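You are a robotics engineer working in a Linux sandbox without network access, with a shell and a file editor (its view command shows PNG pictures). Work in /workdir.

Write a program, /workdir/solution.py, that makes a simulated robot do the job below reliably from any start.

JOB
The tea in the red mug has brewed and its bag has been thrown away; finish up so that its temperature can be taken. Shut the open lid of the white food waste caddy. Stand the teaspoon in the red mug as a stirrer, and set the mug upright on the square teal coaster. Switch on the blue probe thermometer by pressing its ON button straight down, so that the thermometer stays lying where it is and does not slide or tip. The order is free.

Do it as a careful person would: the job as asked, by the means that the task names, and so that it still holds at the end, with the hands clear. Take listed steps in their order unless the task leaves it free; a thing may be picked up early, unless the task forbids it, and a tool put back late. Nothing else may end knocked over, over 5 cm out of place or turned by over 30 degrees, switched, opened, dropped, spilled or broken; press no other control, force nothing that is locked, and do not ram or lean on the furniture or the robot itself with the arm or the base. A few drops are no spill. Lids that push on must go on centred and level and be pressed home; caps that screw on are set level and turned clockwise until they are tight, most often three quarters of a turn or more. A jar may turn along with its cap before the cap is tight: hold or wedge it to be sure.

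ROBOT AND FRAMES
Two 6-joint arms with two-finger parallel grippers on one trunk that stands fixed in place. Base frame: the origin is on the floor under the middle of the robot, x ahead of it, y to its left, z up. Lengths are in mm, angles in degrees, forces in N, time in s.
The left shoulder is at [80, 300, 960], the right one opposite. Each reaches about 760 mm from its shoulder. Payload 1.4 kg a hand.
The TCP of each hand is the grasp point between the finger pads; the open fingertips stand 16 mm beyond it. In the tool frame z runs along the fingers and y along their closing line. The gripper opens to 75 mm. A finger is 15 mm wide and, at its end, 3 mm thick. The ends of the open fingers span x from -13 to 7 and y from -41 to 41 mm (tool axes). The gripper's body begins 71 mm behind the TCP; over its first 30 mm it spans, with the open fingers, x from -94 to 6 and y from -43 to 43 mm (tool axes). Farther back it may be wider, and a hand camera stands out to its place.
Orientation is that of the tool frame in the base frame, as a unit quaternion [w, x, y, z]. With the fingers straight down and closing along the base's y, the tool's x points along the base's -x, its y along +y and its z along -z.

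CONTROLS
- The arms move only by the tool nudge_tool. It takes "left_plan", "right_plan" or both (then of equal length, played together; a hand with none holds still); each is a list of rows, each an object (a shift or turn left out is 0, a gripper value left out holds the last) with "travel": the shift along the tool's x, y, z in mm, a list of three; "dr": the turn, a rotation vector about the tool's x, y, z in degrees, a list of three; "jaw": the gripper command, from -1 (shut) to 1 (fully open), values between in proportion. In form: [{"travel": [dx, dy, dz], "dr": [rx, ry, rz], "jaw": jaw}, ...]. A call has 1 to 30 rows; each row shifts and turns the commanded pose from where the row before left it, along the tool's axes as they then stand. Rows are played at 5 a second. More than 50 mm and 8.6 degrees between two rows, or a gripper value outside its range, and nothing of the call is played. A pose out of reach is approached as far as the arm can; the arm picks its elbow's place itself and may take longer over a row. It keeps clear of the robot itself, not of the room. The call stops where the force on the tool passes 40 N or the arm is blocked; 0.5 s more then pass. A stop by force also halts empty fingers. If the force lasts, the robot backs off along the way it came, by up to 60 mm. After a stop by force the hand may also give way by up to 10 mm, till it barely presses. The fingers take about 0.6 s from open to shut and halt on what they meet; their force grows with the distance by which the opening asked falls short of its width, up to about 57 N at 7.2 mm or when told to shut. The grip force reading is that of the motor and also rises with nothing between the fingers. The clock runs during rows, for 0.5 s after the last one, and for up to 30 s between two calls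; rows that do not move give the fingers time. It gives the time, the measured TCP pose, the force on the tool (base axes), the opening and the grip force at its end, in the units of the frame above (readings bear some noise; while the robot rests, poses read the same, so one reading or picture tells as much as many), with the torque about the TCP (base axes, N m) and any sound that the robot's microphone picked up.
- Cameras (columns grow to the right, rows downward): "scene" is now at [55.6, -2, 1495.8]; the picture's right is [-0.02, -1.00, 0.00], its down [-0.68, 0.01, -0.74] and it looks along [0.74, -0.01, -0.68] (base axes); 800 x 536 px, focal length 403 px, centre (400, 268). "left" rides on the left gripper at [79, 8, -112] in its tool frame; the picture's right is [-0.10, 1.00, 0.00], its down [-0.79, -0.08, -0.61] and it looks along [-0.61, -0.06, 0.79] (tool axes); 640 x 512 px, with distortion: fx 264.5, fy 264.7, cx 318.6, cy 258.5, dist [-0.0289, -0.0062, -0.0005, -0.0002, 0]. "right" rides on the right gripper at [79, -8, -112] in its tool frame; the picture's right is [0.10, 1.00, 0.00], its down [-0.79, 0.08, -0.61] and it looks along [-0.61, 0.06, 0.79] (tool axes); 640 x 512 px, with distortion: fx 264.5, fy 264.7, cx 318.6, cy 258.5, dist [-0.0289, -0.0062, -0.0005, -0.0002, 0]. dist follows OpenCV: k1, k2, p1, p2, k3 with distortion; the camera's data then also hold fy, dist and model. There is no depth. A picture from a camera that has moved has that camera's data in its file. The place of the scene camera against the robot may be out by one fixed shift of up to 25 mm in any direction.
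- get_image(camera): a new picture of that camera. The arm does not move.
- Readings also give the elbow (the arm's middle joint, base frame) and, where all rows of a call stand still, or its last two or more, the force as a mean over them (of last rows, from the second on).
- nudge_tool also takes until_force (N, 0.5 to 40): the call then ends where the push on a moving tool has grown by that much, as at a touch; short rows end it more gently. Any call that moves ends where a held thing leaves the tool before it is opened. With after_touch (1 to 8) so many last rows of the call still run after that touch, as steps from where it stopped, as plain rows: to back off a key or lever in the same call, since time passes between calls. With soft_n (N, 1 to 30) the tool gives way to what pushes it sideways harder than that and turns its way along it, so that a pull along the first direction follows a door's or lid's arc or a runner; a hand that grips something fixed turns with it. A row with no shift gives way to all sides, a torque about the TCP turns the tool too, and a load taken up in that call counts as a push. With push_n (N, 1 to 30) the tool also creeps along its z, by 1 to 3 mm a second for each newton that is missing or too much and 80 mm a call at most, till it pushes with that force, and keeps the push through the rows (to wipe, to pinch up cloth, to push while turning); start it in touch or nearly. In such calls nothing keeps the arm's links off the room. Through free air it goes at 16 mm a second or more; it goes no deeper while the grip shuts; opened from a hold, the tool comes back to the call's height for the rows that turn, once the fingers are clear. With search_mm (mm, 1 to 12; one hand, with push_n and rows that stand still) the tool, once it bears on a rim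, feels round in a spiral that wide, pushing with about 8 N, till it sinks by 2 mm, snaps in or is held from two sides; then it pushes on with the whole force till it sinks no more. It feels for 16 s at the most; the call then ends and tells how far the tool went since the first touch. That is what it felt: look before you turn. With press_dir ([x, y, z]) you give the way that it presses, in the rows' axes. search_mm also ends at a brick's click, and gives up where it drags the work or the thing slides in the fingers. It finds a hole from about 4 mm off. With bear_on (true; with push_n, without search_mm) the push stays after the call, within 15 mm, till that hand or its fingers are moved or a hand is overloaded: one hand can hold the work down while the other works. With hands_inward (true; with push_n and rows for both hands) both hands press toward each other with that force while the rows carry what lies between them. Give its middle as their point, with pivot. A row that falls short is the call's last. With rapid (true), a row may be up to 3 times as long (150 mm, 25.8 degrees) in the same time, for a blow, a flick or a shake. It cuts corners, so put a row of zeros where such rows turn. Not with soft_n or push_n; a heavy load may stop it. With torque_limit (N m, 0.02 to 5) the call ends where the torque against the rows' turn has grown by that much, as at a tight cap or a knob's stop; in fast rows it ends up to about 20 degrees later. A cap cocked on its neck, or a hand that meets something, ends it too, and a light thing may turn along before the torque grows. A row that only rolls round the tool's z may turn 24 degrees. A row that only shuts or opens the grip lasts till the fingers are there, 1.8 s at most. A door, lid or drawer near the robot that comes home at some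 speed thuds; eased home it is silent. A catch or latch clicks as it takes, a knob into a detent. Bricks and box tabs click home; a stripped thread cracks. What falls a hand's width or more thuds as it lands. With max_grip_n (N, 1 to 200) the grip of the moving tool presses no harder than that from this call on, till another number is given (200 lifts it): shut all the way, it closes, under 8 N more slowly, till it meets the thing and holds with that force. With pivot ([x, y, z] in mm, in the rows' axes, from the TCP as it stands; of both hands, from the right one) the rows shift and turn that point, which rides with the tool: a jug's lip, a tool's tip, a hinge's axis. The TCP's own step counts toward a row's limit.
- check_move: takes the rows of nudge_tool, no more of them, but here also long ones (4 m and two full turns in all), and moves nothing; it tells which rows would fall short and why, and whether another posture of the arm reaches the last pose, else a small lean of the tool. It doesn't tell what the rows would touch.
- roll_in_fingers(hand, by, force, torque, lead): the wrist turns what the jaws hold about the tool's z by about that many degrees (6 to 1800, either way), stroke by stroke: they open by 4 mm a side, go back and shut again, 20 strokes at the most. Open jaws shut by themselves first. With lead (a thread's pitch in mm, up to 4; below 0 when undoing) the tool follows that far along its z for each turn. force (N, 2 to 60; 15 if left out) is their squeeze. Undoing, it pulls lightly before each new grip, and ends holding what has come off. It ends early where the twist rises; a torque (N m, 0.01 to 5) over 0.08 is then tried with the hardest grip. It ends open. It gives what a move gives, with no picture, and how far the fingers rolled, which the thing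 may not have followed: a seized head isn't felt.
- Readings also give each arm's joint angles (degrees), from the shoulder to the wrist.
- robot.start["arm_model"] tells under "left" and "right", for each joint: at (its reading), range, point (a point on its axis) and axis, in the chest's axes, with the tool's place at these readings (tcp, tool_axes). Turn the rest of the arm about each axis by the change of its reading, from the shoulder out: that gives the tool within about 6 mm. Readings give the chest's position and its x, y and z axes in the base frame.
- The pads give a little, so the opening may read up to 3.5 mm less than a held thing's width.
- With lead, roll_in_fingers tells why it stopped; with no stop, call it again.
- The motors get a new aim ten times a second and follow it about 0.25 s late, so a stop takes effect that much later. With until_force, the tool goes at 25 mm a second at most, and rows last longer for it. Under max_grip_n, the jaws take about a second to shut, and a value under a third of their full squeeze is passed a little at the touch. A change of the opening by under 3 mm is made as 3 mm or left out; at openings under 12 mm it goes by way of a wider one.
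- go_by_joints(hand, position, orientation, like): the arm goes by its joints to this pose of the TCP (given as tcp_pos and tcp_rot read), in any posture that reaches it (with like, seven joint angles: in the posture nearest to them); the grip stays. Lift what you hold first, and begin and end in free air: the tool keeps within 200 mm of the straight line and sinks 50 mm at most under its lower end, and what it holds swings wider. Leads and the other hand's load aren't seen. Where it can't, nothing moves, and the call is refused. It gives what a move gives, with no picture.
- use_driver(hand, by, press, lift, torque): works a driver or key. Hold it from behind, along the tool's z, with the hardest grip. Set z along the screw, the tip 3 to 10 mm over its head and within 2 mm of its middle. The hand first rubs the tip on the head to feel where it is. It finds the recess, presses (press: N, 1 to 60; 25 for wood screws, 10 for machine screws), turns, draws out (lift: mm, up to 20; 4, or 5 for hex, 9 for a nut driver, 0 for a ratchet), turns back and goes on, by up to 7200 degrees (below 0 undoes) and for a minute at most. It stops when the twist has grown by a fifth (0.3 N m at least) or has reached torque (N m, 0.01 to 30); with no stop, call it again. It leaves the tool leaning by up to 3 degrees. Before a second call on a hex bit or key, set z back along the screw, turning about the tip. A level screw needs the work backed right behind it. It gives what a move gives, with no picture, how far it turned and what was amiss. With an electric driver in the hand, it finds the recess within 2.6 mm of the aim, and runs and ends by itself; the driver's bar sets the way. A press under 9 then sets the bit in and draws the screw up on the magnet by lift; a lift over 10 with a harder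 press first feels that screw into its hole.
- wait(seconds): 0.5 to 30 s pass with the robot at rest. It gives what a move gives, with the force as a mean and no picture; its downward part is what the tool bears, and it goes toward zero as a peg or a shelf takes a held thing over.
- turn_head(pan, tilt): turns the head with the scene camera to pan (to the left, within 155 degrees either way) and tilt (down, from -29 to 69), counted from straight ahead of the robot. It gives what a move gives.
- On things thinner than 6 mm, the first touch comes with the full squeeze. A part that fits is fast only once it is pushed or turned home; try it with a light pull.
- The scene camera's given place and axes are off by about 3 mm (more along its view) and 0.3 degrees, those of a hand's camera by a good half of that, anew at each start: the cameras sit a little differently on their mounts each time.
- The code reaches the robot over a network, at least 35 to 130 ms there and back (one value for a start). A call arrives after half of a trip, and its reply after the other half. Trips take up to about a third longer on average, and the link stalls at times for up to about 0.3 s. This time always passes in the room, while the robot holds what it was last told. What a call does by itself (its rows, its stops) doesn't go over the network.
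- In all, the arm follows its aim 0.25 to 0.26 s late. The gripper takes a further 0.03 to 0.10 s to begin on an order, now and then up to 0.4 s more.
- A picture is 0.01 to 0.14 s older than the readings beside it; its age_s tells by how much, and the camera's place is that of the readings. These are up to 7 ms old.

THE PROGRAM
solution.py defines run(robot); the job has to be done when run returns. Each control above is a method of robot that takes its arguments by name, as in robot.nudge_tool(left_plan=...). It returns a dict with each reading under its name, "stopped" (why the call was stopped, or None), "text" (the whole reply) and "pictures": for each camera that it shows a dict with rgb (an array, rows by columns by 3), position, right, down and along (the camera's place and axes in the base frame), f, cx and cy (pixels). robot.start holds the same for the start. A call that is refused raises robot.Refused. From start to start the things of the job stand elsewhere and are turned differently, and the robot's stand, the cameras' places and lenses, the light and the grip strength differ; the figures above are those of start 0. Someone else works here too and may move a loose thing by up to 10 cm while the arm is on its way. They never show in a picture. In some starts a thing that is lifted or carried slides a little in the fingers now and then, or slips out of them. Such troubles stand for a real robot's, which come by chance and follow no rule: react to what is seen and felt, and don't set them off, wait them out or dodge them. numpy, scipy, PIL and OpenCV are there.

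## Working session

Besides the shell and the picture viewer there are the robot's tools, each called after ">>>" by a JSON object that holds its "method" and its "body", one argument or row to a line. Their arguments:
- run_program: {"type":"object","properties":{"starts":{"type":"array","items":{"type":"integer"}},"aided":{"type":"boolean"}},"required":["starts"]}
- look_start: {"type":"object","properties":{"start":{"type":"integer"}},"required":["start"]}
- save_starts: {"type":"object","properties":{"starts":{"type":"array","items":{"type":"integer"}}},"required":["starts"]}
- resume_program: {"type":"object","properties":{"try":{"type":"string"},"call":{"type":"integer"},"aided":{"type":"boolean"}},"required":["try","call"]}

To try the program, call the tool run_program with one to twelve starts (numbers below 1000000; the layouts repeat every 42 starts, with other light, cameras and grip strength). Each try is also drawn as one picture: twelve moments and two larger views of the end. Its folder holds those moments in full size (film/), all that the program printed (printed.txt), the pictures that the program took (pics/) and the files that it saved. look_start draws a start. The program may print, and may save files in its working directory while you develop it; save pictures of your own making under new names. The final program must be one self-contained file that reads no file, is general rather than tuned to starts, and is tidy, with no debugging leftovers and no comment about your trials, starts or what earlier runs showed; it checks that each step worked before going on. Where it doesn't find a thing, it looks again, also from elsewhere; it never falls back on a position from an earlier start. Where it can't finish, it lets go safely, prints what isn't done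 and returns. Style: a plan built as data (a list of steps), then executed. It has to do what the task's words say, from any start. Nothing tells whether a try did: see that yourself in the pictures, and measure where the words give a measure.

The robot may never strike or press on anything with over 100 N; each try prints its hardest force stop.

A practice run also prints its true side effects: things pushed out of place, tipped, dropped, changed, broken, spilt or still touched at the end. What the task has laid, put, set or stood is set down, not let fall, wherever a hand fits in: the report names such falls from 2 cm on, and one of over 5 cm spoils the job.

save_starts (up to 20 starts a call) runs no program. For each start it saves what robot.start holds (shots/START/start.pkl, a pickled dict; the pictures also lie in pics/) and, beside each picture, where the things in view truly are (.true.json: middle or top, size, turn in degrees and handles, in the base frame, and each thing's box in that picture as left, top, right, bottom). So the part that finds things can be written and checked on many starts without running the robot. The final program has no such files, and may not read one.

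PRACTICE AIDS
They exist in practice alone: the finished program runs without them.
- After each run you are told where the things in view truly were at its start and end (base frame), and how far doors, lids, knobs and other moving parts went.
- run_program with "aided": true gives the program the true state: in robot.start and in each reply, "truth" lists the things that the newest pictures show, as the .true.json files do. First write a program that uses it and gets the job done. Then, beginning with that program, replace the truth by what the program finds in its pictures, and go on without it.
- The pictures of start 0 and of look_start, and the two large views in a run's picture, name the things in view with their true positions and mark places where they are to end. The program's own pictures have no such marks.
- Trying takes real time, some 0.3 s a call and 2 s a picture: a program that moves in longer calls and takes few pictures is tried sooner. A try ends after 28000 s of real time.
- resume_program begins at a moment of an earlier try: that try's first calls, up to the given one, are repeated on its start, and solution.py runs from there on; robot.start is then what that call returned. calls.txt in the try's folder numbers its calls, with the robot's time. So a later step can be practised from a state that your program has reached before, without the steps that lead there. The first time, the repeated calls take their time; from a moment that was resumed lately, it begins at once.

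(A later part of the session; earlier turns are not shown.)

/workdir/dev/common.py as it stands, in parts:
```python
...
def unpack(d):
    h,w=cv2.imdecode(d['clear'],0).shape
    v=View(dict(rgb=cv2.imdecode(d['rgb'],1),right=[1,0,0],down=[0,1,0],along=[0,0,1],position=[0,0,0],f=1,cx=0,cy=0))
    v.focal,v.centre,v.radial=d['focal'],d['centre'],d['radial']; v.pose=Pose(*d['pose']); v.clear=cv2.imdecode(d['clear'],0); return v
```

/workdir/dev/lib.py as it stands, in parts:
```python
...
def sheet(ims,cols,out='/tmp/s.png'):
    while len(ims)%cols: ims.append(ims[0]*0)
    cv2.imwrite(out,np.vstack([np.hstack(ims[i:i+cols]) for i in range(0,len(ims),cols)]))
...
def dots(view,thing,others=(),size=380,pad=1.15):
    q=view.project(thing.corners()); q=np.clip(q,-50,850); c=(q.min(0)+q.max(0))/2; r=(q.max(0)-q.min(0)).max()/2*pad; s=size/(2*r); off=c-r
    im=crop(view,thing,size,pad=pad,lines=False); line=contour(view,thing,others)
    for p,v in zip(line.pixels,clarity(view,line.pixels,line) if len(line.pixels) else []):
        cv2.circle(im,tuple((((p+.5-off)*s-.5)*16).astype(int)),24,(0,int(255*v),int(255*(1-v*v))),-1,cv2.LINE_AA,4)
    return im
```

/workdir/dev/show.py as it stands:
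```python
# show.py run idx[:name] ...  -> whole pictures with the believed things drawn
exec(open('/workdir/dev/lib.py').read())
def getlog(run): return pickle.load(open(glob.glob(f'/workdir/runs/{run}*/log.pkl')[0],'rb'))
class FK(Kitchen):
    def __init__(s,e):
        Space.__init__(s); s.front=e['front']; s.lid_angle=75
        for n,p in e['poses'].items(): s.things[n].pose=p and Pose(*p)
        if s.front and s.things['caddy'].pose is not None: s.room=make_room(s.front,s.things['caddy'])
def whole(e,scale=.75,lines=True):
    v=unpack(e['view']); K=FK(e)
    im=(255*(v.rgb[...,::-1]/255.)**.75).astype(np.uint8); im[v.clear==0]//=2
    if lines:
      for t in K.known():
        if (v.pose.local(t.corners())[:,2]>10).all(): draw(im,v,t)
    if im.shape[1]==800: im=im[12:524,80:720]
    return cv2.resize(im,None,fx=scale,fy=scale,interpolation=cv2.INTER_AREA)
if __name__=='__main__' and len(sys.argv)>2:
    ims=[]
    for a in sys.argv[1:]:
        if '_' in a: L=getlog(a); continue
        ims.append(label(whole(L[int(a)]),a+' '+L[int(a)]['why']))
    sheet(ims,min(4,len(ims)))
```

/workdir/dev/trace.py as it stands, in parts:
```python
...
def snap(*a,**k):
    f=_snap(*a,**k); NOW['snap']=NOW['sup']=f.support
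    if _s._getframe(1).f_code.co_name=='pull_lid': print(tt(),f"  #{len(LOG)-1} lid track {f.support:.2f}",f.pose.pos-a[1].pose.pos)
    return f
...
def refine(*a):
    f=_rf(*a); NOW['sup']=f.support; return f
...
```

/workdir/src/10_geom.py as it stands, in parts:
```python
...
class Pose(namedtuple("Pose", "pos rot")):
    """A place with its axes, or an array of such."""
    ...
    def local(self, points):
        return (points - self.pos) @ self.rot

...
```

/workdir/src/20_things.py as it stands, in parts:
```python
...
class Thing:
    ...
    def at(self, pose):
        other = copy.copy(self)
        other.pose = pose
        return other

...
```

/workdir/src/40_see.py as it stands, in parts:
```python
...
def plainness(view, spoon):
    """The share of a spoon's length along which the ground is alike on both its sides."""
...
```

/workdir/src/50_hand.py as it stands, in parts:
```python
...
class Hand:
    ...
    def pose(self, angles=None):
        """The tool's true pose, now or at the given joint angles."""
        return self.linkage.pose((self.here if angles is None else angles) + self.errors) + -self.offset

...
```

```bash
cd /workdir && head -42 runs/013_start19/printed.txt | cut -c1-150; echo; head -22 runs/013_start3/printed.txt | cut -c1-150; python3 dev/show.py 013_start19 38 39 54 55 63 013_start3 48 54 57
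```

```text
  30 align [-0.1 12.7  3.1] [array([  0.5,   2.6, -10.2]), array([-0.5, -5.3,  1.9])] [array([ 5.1, -0.3, -3.3]), array([ 0.3,  1.3, -2.9])]
  49   #13 inspect caddy l sup 0.83 dz -7 moved 4 err [2, -6, 0] yaw -1 tilt 0/0
  49   lid 71.8 sup 0.93 true 75.0
  49 EASIEST ['lid', 'caddy'] left p89
  57   #14 lid track 0.78 [-2.7 -0.7  8.6]
  71   heard thud
  86   #16 inspect caddy r sup 0.75 dz 1 moved 6 err [3, 0, 0] yaw 1 tilt 0/0
  86   lid 0.2 sup 0.77 true -0.0
  98   #18 inspect caddy l sup 0.83 dz 5 moved 11 err [10, -8, 0] yaw -1 tilt 0/0
  98   lid -0.2 sup 0.74 true -0.0
 107   #20 inspect coaster r sup 0.98 dz -0 moved 4 err [-1, -3, 0] yaw 0 tilt 0/0
 118   #21 inspect mug l sup 0.81 dz 2 moved 4 err [7, -8, 0] yaw -1 tilt 0/0
 118 MOVE mug left at [  2. -32.  91.] p66 open 36 lifts False -> [661. -30. 900.] yaw -80 p66 final False
 124   #22 track mug l sup 0.79 dz -3 moved 4 err [10, -4, 0] yaw 12 tilt 0/0
While trying to set the mug on the coaster: a pose is out of the left arm's reach
 146   #24 inspect coaster r sup 0.98 dz 1 moved 2 err [-2, -5, 0] yaw 0 tilt 0/0
 156   #25 inspect mug l sup 0.76 dz 4 moved 5 err [7, -8, 0] yaw -1 tilt 0/0
 156 MOVE mug left at [  2. -32.  91.] p66 open 36 lifts False -> [661. -30. 900.] yaw -80 p66 final False
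 161   #26 track mug l sup 0.79 dz -0 moved 4 err [9, -5, 0] yaw 11 tilt 0/0
While trying to set the mug on the coaster: a pose is out of the left arm's reach
 183   #28 inspect coaster r sup 0.99 dz -0 moved 0 err [-2, -5, 0] yaw -0 tilt 0/0
 193   #29 inspect mug l sup 0.77 dz -0 moved 4 err [9, -8, 0] yaw -1 tilt 0/0
 193 MOVE mug left at [-33.   1.  94.] p73 open 36 lifts False -> [661. -30. 900.] yaw -80 p73 final False
 202   #30 track mug l sup 0.60 dz 1 moved 4 err [8, -4, 0] yaw -0 tilt 0/0
 217   #31 hold w 4.8 sup 0.42 shift [0. 0. 0.] turn [0. 0. 0.] z 902 err [15, 5, 2] yaw 11 tilt 0/0
 221   #32 hold w 4.8 sup 0.43 shift [0. 0. 0.] turn [0. 0. 0.] z 901 err [14, -1, 1] yaw 11 tilt 1/1
 242   #35 inspect coaster r sup 0.98 dz 0 moved 0 err [-2, -5, 0] yaw 0 tilt 0/0
 245   #36 inspect mug r sup 0.79 dz -0 moved 11 err [2, -1, 0] yaw 2 tilt 0/0
 245 MOVE mug right at [-30. -15.  83.] p58 open 32 lifts True -> [ 699. -302.  906.] yaw -105 p58 final True
 250   #37 track mug r sup 0.60 dz 1 moved 3 err [0, -3, 0] yaw 0 tilt 0/0
 261   #38 hold w 11.0 sup 0.44 shift [0. 0. 0.] turn [0. 0. 0.] z 917 err [1, -2, 5] yaw -0 tilt 1/1
 267   #39 hold w 11.0 sup 0.38 shift [0. 0. 0.] turn [0. 0. 0.] z 924 err [2, -5, 5] yaw -1 tilt 1/2
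 299   #44 inspect mug r sup 0.73 dz -1 moved 1 err [2, -6, 0] yaw 1 tilt 0/0
 299   #44 mug_is_on_coaster coaster S sup 0.97 dz 1 moved 3 err [0, -7, 0] yaw -0 tilt 0/0
 312   #46 inspect spoon l sup 0.67 dz -1 moved 2 err [6, -3, 0] yaw 1 tilt 0/0
 312 MOVE spoon left at [-4. -0. 15.] p40 open 30 lifts True -> [476.  30. 900.] yaw 80 p40 final False
 322   #47 track spoon l sup 0.97 dz 0 moved 1 err [4, -3, 0] yaw -1 tilt 0/0
 332   #48 hold w 8.2 sup 0.76 shift [-4.  0.  4.] turn [-0.  4.  0.] z 932 err [3, -4, 3] yaw -0 tilt 4/2
 338   #49 hold w 8.2 sup 0.85 shift [-1. -0. -2.] turn [-0. -2.  0.] z 926 err [2, -4, 1] yaw 0 tilt 3/3
 359   #52 inspect spoon l sup 0.82 dz -0 moved 3 err [5, -5, 0] yaw 0 tilt 0/0
 359 MOVE spoon right at [-32.   0.  15.] p40 open 30 lifts True -> [561. -90. 900.] yaw -40 p40 final False
 371   #53 track spoon r sup 0.89 dz 5 moved 8 err [-2, -8, 0] yaw -0 tilt 0/0

  30 align [ 3.6 11.4  1.6] [array([1. , 0.1, 3.5]), array([-1.6, -1.6,  0. ])] [array([-3.1, -0.8,  0.6]), array([-0.7,  0.7,  2.2])]
  55   #13 inspect caddy r sup 0.82 dz -1 moved 3 err [0, 4, 0] yaw 2 tilt 0/0
  55   lid 74.9 sup 0.87 true 75.0
  55 EASIEST ['lid', 'caddy'] left p86
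  68   #14 lid track 0.73 [-5.2 -3.   0.4]
  80   heard thud
  96   #16 inspect caddy r sup 0.76 dz -1 moved 1 err [1, 6, 0] yaw 2 tilt 0/0
  96   lid -0.7 sup 0.73 true -0.0
 109   #18 inspect caddy l sup 0.82 dz -2 moved 6 err [4, 1, 0] yaw -1 tilt 0/0
 109   lid -0.1 sup 0.73 true -0.0
 119   #20 inspect coaster r sup 0.99 dz 0 moved 0 err [4, -1, 0] yaw 1 tilt 0/0
 122   #21 inspect mug r sup 0.75 dz 2 moved 3 err [5, 0, 0] yaw 0 tilt 0/0
 122 MOVE mug right at [-19.  29.  83.] p58 open 32 lifts True -> [ 654. -290.  906.] yaw 128 p58 final True
 126   #22 track mug r sup 0.71 dz 1 moved 4 err [4, -4, 0] yaw 1 tilt 0/0
 145   #23 hold w 9.8 sup 0.41 shift [0. 0. 0.] turn [0. 0. 0.] z 916 err [-1, -4, 4] yaw 8 tilt 0/2
 150   #24 hold w 9.8 sup 0.46 shift [0. 0. 0.] turn [0. 0. 0.] z 914 err [-2, -6, 4] yaw 7 tilt 1/3
 164   #26 glance mug S sup 0.77 dz -12 moved 24 err [5, -2, 0] yaw -2 tilt 0/0
 169   #27 inspect mug r sup 0.74 dz -5 moved 3 err [8, 0, 0] yaw -0 tilt 0/0
 169   #27 mug_is_on_coaster coaster S sup 0.98 dz 0 moved 1 err [4, -1, 0] yaw 1 tilt 0/0
 169 MOVE mug right at [-20.  28.  78.] p50 open 32 lifts True -> [ 655. -290.  906.] yaw 120 p50 final True
 172   #28 track mug r sup 0.68 dz 3 moved 4 err [5, -3, 0] yaw 0 tilt 0/0
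 185   #29 hold w 9.8 sup 0.44 shift [0. 0. 0.] turn [0. 0. 0.] z 925 err [-3, -5, 5] yaw 7 tilt 1/3
```

View /tmp/s.png

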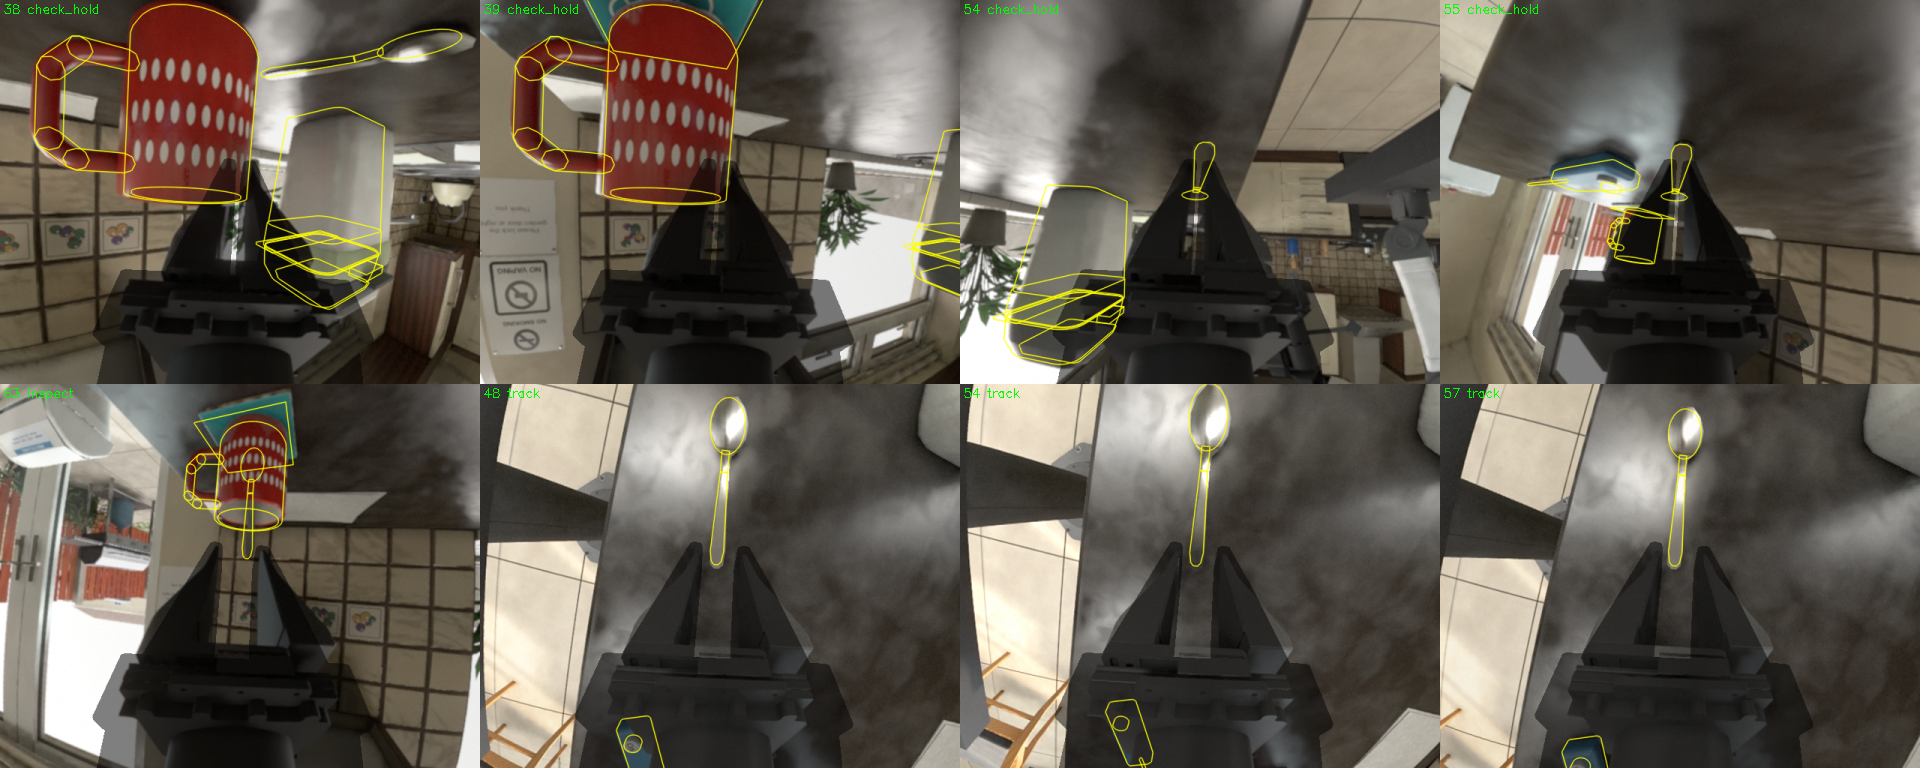

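```bash
cd /workdir && cat > /tmp/a.py <<'EOF'
import sys; sys.argv=sys.argv[:1]
exec(open('/workdir/dev/show.py').read())
ims=[]
for run,idx in (('013_start19',(38,37)),('013_start3',(23,21))):
  L=getlog(run)
  for i in idx:
    e=L[i]; v=unpack(e['view']); K=FK(e); m=K.things['mug']
    f=snap(v,m,[],[6,1,6,1.5,6,1],(20,14,9,6,3,2),Pose(*e['tool'])) if e['why']=='check_hold' else refine(v,m,[],(-6,0,6),16)
    print(f.support,Pose(*e['tool']).local(f.pose.pos)-Pose(*e['tool']).local(m.pose.pos)); ims.append(dots(v,m.at(f.pose),[],size=470,pad=.85))
L=getlog('013_start3')
for i in (48,54):
    e=L[i]; v=unpack(e['view']); s=FK(e).things['spoon']; f=refine(v,s,[],(-6,0,6),16); print(f.support,plainness(v,f.pose))
sheet(ims,4)
EOF
python3 /tmp/a.py; sed -n 23,28p runs/013_start3/printed.txt | cut -c1-150
```

```text
0.44423085 [ 1.5 -0.3 -2.8]
0.5168031 [ 0.7 -0.4 -2.9]
0.40895435 [-3.9  1.   3.9]
0.733132 [-3.4 -0.5 -1.8]
0.22101686894893646 0.25
0.35901377201080326 0.4
 186   #30 hold w 9.8 sup 0.49 shift [0. 0. 0.] turn [0. 0. 0.] z 916 err [-3, -2, 5] yaw 7 tilt 1/2
 202   #32 glance mug S sup 0.78 dz -12 moved 24 err [5, -3, 0] yaw -1 tilt 0/0
 207   #33 inspect mug r sup 0.72 dz -4 moved 3 err [7, 0, 0] yaw -1 tilt 0/0
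 207   #33 mug_is_on_coaster coaster S sup 0.99 dz 1 moved 1 err [5, -1, 0] yaw 1 tilt 0/0
 218   #35 inspect spoon l sup 0.71 dz 6 moved 2 err [1, 0, 0] yaw -0 tilt 0/0
 218 MOVE spoon left at [-47.   0.  16.] p10 open 30 lifts True -> [424. 210. 900.] yaw 80 p10 final False
```

View /tmp/s.png

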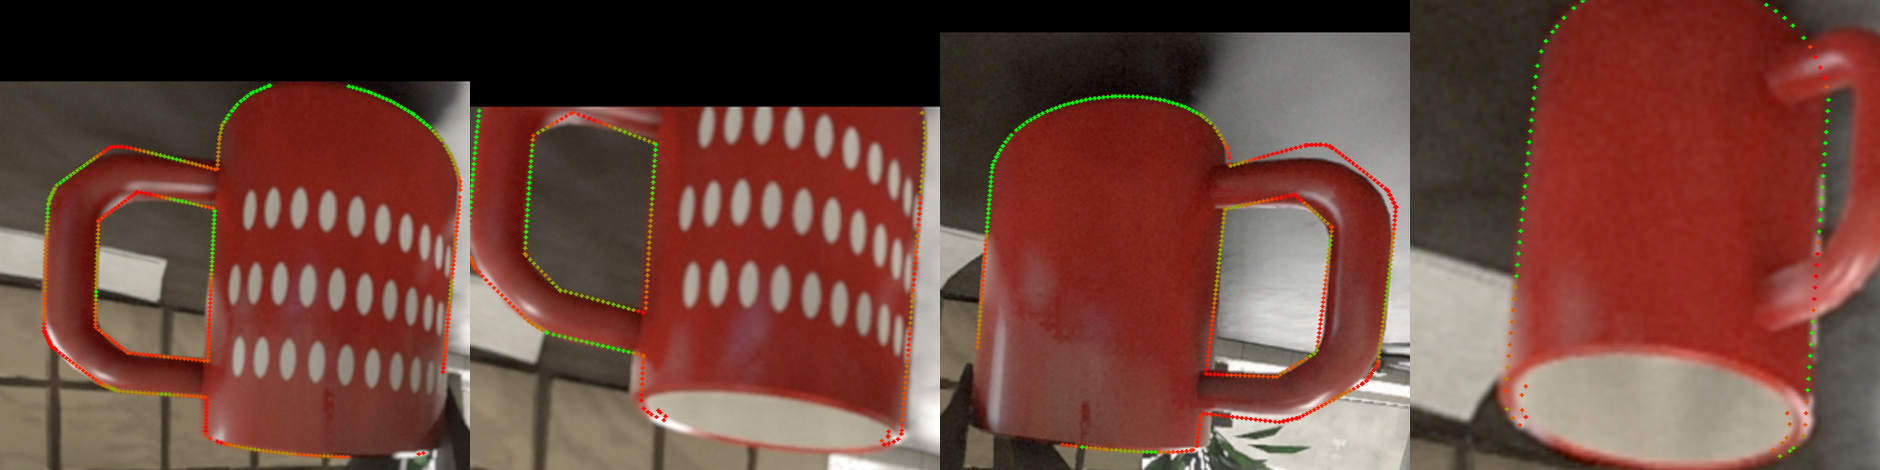

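```bash
cd /workdir && wc -l src/*.py dev/*.py && cat src/10_geom.py src/20_things.py
```

```text
   195 src/10_geom.py
   150 src/20_things.py
    99 src/30_view.py
   204 src/40_see.py
   170 src/50_hand.py
   133 src/60_plan.py
   181 src/70_kitchen.py
   180 src/80_handling.py
   226 src/90_job.py
    60 dev/base0.py
    20 dev/c1.py
    31 dev/cal0.py
    22 dev/common.py
    26 dev/e1.py
    19 dev/e2.py
    23 dev/e3.py
    25 dev/e4.py
    28 dev/e5.py
    23 dev/e6.py
    43 dev/err1.py
    11 dev/err2.py
    18 dev/exp_common.py
    25 dev/kin0.py
    27 dev/lib.py
    35 dev/lib0.py
    11 dev/mont.py
    22 dev/show.py
    25 dev/t_fing.py
    10 dev/t_fit.py
    22 dev/t_fr.py
     9 dev/t_lid.py
    19 dev/t_man.py
    31 dev/t_plan.py
    16 dev/t_pos.py
    20 dev/t_scene.py
    12 dev/t_shape.py
    55 dev/t_shape2.py
    78 dev/trace.py
  2304 total
import copy
from collections import namedtuple

import cv2
import numpy as np
from scipy.optimize import least_squares
from scipy.spatial import ConvexHull
from scipy.spatial.transform import Rotation

UP = np.array([0.0, 0.0, 1.0])
WORKTOP = 900.0


class Trouble(Exception):
    """A step did not go as planned."""


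# ---------------------------------------------------------------- geometry

def turn(axis, degrees):
    """Rotation matrices about the x (0), y (1) or z (2) axis."""
    a = np.radians(np.asarray(degrees, float))
    i, j = (axis + 1) % 3, (axis + 2) % 3
    m = np.zeros(a.shape + (3, 3))
    m[..., axis, axis] = 1
    m[..., i, i] = m[..., j, j] = np.cos(a)
    m[..., j, i] = np.sin(a)
    m[..., i, j] = -np.sin(a)
    return m


def from_vector(degrees):
    return Rotation.from_rotvec(np.radians(degrees)).as_matrix()


def to_vector(rot):
    return np.degrees(Rotation.from_matrix(rot).as_rotvec())


def inverse(rot):
    return np.swapaxes(rot, -1, -2)


def apply(rot, vector):
    return np.einsum("...ij,...j->...i", rot, np.asarray(vector, float))


def norm(vector):
    return np.sqrt(np.einsum("...i,...i->...", vector, vector))


def unit(vector):
    return vector / np.maximum(norm(vector), 1e-9)[..., None]


def wrap(degrees):
    return (degrees + 180) % 360 - 180


def bearing(vector):
    return np.degrees(np.arctan2(vector[..., 1], vector[..., 0]))


def along(degrees):
    """The level unit vector with this bearing."""
    return turn(2, degrees)[..., 0]


def aimed(heading, pitch, roll=0.0):
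    """Tool axes with the fingers swung from straight down toward a heading."""
    return turn(2, heading) @ turn(1, 180 - np.asarray(pitch, float)) @ turn(2, roll)


def grid(*axes):
    """All combinations of the given values, one flat array for each."""
    return [a.ravel() for a in np.meshgrid(*axes, indexing="ij")]


def vectors(*components):
    return np.stack(np.broadcast_arrays(*components), axis=-1).astype(float)


def box(low, high):
    return vectors(*grid(*zip(low, high)))


class Pose(namedtuple("Pose", "pos rot")):
    """A place with its axes, or an array of such."""

    def __matmul__(self, other):
        return Pose(self.pos + apply(self.rot, other.pos), self.rot @ other.rot)

    def __add__(self, shift):
        return Pose(self.pos + shift, self.rot)

    def pick(self, index):
        return Pose(self.pos[index], self.rot[index])

    def undone(self):
        return Pose(-apply(inverse(self.rot), self.pos), inverse(self.rot))

    def carry(self, points):
        """Points given in the pose's own axes, in the base frame."""
        return self.pos[..., None, :] + np.asarray(points, float) @ inverse(self.rot)

    def local(self, points):
        return (points - self.pos) @ self.rot

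    @property
    def yaw(self):
        return bearing(self.rot[..., 0])

    @property
    def tilt(self):
        return np.degrees(np.arccos(np.clip(self.rot[..., 2, 2], -1, 1)))


def lying(x, y, yaw, height=WORKTOP):
    return Pose(vectors(x, y, height), turn(2, yaw))


def joined(poses):
    return Pose(np.concatenate([p.pos.reshape(-1, 3) for p in poses]),
                np.concatenate([p.rot.reshape(-1, 3, 3) for p in poses]))


def eased(count):
    """Shares of a move, a row each, for it to start and end gently."""
    share = np.arange(1, int(count) + 2)[:, None] / (int(count) + 1)
    return 0.4 * share + 0.6 * share ** 2 * (3 - 2 * share)


def straight(start, end, step):
    """The poses along a straight move; step is a row's mean length."""
    shift, twist = end.pos - start.pos, to_vector(end.rot @ start.rot.T)
    share = eased(max(norm(shift) / step, norm(twist) / min(5.5, 0.4 * step)))
    return Pose(start.pos + share * shift, from_vector(share * twist) @ start.rot)


class Linkage:
    """One arm's kinematics. Its angles are heading, shoulder, elbow, wrist pitch, yaw and roll."""

    def __init__(self, model, chest):
        joints = [i for i, (low, high) in enumerate(model["range"]) if high > low]
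        point = np.array(model["point"])[joints] + chest
        axis = np.array(model["axis"])[joints]
        tool = Pose(np.array(model["tcp"]) + chest, np.array(model["tool_axes"]).T)
        wrist = point[5] + axis[5] * (axis[5] @ (point[4] - point[5]))
        self.base = np.array([point[0, 0], point[0, 1], point[1, 2]])
        self.shoulder = norm(point[1] - self.base)
        self.links = norm(np.diff([point[1], point[2], point[3], wrist], axis=0))
        self.tool = -tool.local(wrist)
        sense = np.sign([axis[0, 2], 1, 1, 1, axis[4] @ tool.rot[:, 0], axis[5] @ tool.rot[:, 2]])
        play = np.array(model["range"])[joints] - np.array(model["at"])[joints, None]
        self.limits = np.sort(self.angles(tool)[:, None] + sense[:, None] * play)
        self.limits[2, 0] = 10.0

    def joints(self, angles):
        """The places of the shoulder, the elbow and the two wrist joints."""
        lean = np.radians(np.cumsum(angles[..., 1:4], axis=-1))
        out = along(angles[..., 0])
        places = [self.base + self.shoulder * out]
        for i, length in enumerate(self.links):
            places.append(places[-1] + length * (np.sin(lean[..., i, None]) * out + np.cos(lean[..., i, None]) * UP))
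        return np.stack(places, axis=-2)

    def pose(self, angles):
        rot = (turn(2, angles[..., 0]) @ turn(1, angles[..., 1:4].sum(axis=-1))
               @ turn(0, angles[..., 4]) @ turn(2, angles[..., 5]))
        return Pose(self.joints(angles)[..., 3, :] + apply(rot, self.tool), rot)

    def angles(self, pose):
        """The angles for a pose; out of reach, the elbow's is negative."""
        wrist = pose.pos - apply(pose.rot, self.tool) - self.base
        heading = bearing(wrist)
        m = turn(2, -heading) @ pose.rot
        lean = np.arctan2(m[..., 0, 2], m[..., 2, 2])
        lean = np.where(lean < -0.5, lean + 2 * np.pi, lean)
        upper, fore, short = self.links
        out = norm(wrist[..., :2]) - self.shoulder - short * np.sin(lean)
        up = wrist[..., 2] - short * np.cos(lean)
        cosine = (out ** 2 + up ** 2 - upper ** 2 - fore ** 2) / (2 * upper * fore)
        elbow = np.arccos(np.clip(cosine, -1, 1))
        shoulder = np.arctan2(out, up) - np.arctan2(fore * np.sin(elbow), upper + fore * np.cos(elbow))
        rest = [shoulder, elbow - np.maximum(cosine - 1, 0), lean - shoulder - elbow,
                -np.arcsin(np.clip(m[..., 1, 2], -1, 1)), np.arctan2(m[..., 1, 0], m[..., 1, 1])]
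        return vectors(heading, *np.degrees(rest))

    def levers(self, angles):
        """Metres that the TCP moves for a radian of each joint, one row a joint."""
        return (self.pose(angles + 0.01 * np.eye(6)).pos - self.pose(angles).pos) / np.radians(10.0)

    def slack(self, angles):
        """Degrees left to the nearest joint limit."""
        return np.minimum(angles - self.limits[:, 0], self.limits[:, 1] - angles).min(axis=-1)


# ---------------------------------------------------------------- the things

class Part:
    """A convex piece of one colour."""

    def __init__(self, colour, *points):
        self.colour, self.points = colour, np.vstack(points)
        hull = ConvexHull(self.points)
        self.planes = np.unique(hull.equations.round(5), axis=0)
        face, corner = grid(range(len(hull.simplices)), range(3))
        other = hull.neighbors[face, corner]
        ends = np.stack([hull.simplices[face, (corner + i) % 3] for i in (1, 2)], axis=1)
        self.edges, self.sides = self.points[ends], hull.equations[np.stack([face, other], axis=1)]

    def outline(self, eye):
        """The edges that bound the piece as seen from a point."""
        facing = self.sides @ np.r_[eye, 1] > 0
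        return self.edges[facing[:, 0] & ~facing[:, 1]]

    def hit(self, eye, rays):
        """How far each ray runs before it meets the piece."""
        speed = rays @ self.planes[:, :3].T
        run = -(self.planes @ np.r_[eye, 1]) / np.where(np.abs(speed) < 1e-9, 1e-9, speed)
        enter = np.where(speed < 0, run, 0).max(axis=-1)
        return np.where(enter < np.where(speed < 0, np.inf, run).min(axis=-1), enter, np.inf)


def ring(length, width, radius, height, middle=0.0):
    """A level rectangle with rounded corners, by its half sizes."""
    angles = np.concatenate([np.linspace(a, a + 90, 7) for a in range(0, 360, 90)])
    corners = np.repeat([[1, 1, 0], [-1, 1, 0], [-1, -1, 0], [1, -1, 0]], 7, axis=0)
    return corners * [length - radius, width - radius, 0] + radius * along(angles) + [middle, 0, height]


def disc(radius, height, middle=0.0):
    return radius * along(np.arange(0, 360, 10)) + [middle, 0, height]


def tube(colour, radius, line):
    """Round bars that join points given as (x, z)."""
    ball = radius * unit(np.delete(vectors(*grid(*[(-1, 0, 1)] * 3)), 13, axis=0))
    return [Part(colour, ball + [a[0], 0, a[1]], ball + [b[0], 0, b[1]]) for a, b in zip(line, line[1:])]


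def block(low, high, rounding=0.0):
    """An obstacle: a box with rounded upright edges."""
    return (np.add(low, high) / 2, np.subtract(high, low) / 2, rounding)


class Thing:
    """Coloured parts to recognise it by, blocks to keep clear of, and balls (x, y, z, radius) that it sweeps."""

    def __init__(self, name, parts, blocks, balls=()):
        self.name, self.parts, self.blocks, self.balls = name, parts, blocks, np.array(balls, float)
        self.pose = None

    def at(self, pose):
        other = copy.copy(self)
        other.pose = pose
        return other

    def corners(self):
        points = np.vstack([part.points for part in self.parts])
        return self.pose.carry(box(points.min(axis=0), points.max(axis=0)))

    def gap(self, points):
        local, gaps = self.pose.local(points), []
        for middle, half, rounding in self.blocks:
            out = np.abs(local - middle) - half
            level = norm(np.maximum(out[..., :2] + rounding, 0)) - rounding
            gaps.append(np.hypot(np.maximum(level, 0), np.maximum(out[..., 2], 0))
                        + np.minimum(np.maximum(level, out[..., 2]), 0))
        return np.min(gaps, axis=0)


MUG_HEIGHT, MUG_FLOOR, MUG_WEIGHT = 92.0, 6.0, 4.5
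COASTER_HEIGHT = 6.0
SPOON_TIP = np.array([67.0, 0.0, 7.0])
BUTTON = np.array([-34.0, 0.0, 21.0])
HINGE = np.array([30.0, 0.0, 218.0])
LID_OPEN = 75.0
LID_TAB, LID_TOP = np.array([-118.0, 0.0, 11.0]), np.array([-62.0, 0.0, 57.0])


def make_mug():
    """Its x points to the handle."""
    handle = tube("red", 5.5, [(39, 75), (61, 75), (72, 66), (72, 33), (61, 20), (39, 19)])
    body = [Part("red", disc(37, 0), disc(39, 4), disc(39, MUG_HEIGHT)),
            Part("white", disc(35, MUG_HEIGHT - 1), disc(35, MUG_HEIGHT + 0.1))]
    blocks = [block([-39, -39, 0], [39, 39, MUG_HEIGHT], 39), block([39, -6, 14], [78, 6, 81])]
    foot = [[x, y, 10, 11] for x, y, _ in 30 * along(range(0, 360, 30))]
    return Thing("mug", body + handle, blocks, foot + [[0, 0, 70, 40], [62, 0, 30, 16], [62, 0, 65, 16]])


def make_coaster():
    low, high = [-47.5, -47.5, 0], [47.5, 47.5, COASTER_HEIGHT]
    return Thing("coaster", [Part("teal", box([-47.5, -47.5, 5], high))], [block(low, high)])


def make_thermometer():
    """Its origin lies under the middle of the body, and its x points along the probe."""
    body = [ring(50 - inset, 16 - inset, 4 - inset / 2, z) for z, inset in ((0, 3), (3, 0), (13, 0), (16, 3))]
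    parts = [Part("blue", *body), Part("white", disc(8, 16, BUTTON[0]), disc(8, BUTTON[2], BUTTON[0]))]
    return Thing("thermometer", parts + tube("steel", 1.8, [(50, 8), (163, 8)]),
                 [block([-50, -16, 0], [50, 16, 21]), block([50, -2, 0], [165, 2, 10])])


def make_spoon():
    """Its x points from the handle to the bowl."""
    stations = [(-67, 2, 2), (-64, 4.5, 2), (-55, 6, 2), (10, 3, 8), (27, 3, 7)]
    handle = [[x, side * half, z - under] for x, half, z in stations for side in (-1, 1) for under in (0, 1.5)]
    bowl = disc(1, 0) * [21.5, 14, 0] + [45.5, 0, 7]
    parts = [Part("steel", handle[:16]), Part("steel", handle[12:]), Part("steel", bowl, [[45, 0, 0]])]
    balls = [[-60, 0, 4, 8], [-30, 0, 4, 7], [-5, 0, 6, 7], [20, 0, 6, 8], [50, 0, 5, 17]]
    return Thing("spoon", parts, [block([-67, -6, 0], [25, 6, 9]), block([24, -14, 0], [67, 14, 9], 12)], balls)


def make_caddy():
    """Its x points to the back."""
    parts = [Part("white", ring(50, 74, 16, 0), ring(63, 89, 25, 176)),
             Part("green", ring(64, 91, 26, 176), ring(67, 93, 26, 215)),
             Part("inside", ring(64, 90, 24, 214), ring(64, 90, 24, 215.1)),
             Part("covered", box([25, -95, 214], [68, 95, 218]))]
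    return Thing("caddy", parts, [block([-58, -83, 0], [58, 83, 100], 18), block([-67, -93, 100], [67, 93, 218], 18)])


def make_lid():
    """Its origin lies on the hinge, and its tab points along -x."""
    parts = [Part("grey", ring(66, 93, 30, 0, -30), ring(62, 94, 30, 29, -30), ring(59, 76, 27, 56, -30)),
             Part("white", ring(57, 63, 10, 49, -36), ring(53, 60, 10, 60, -36)),
             Part("grey", box([-118, -27, 0], [-95, 27, 11])),
             Part("shade", ring(66, 93, 30, -0.1, -30), ring(66, 93, 30, 0.1, -30)),
             Part("shade", box([-118, -27, -0.1], [-95, 27, 0.1]))]
    return Thing("lid", parts, [block([-96, -94, 0], [36, 94, 60], 20), block([-118, -27, 0], [-95, 27, 11])])


def lid_pose(angle):
    """The lid's axes in the caddy's, when it stands open by the angle."""
    return Pose(HINGE, turn(1, angle))


def make_room(front, caddy):
    """The worktop with its front edge, and the wall, the cupboard and the trunk around the work."""
    home = Pose(np.zeros(3), np.eye(3))
    walls = [block([front + 600, -2000, 0], [3000, 2000, 3000]), block([front + 280, -2000, 1360], [3000, 2000, 3000]),
             block([front + 300, -2000, 0], [3000, caddy.pose.pos[1] - 650, 3000]), block([-200, -160, 0], [150, 160, 1600])]
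    return [Thing("worktop", [], [block([front, -2000, 0], [3000, 2000, WORKTOP])]).at(home),
            Thing("walls", [], walls).at(home)]
```

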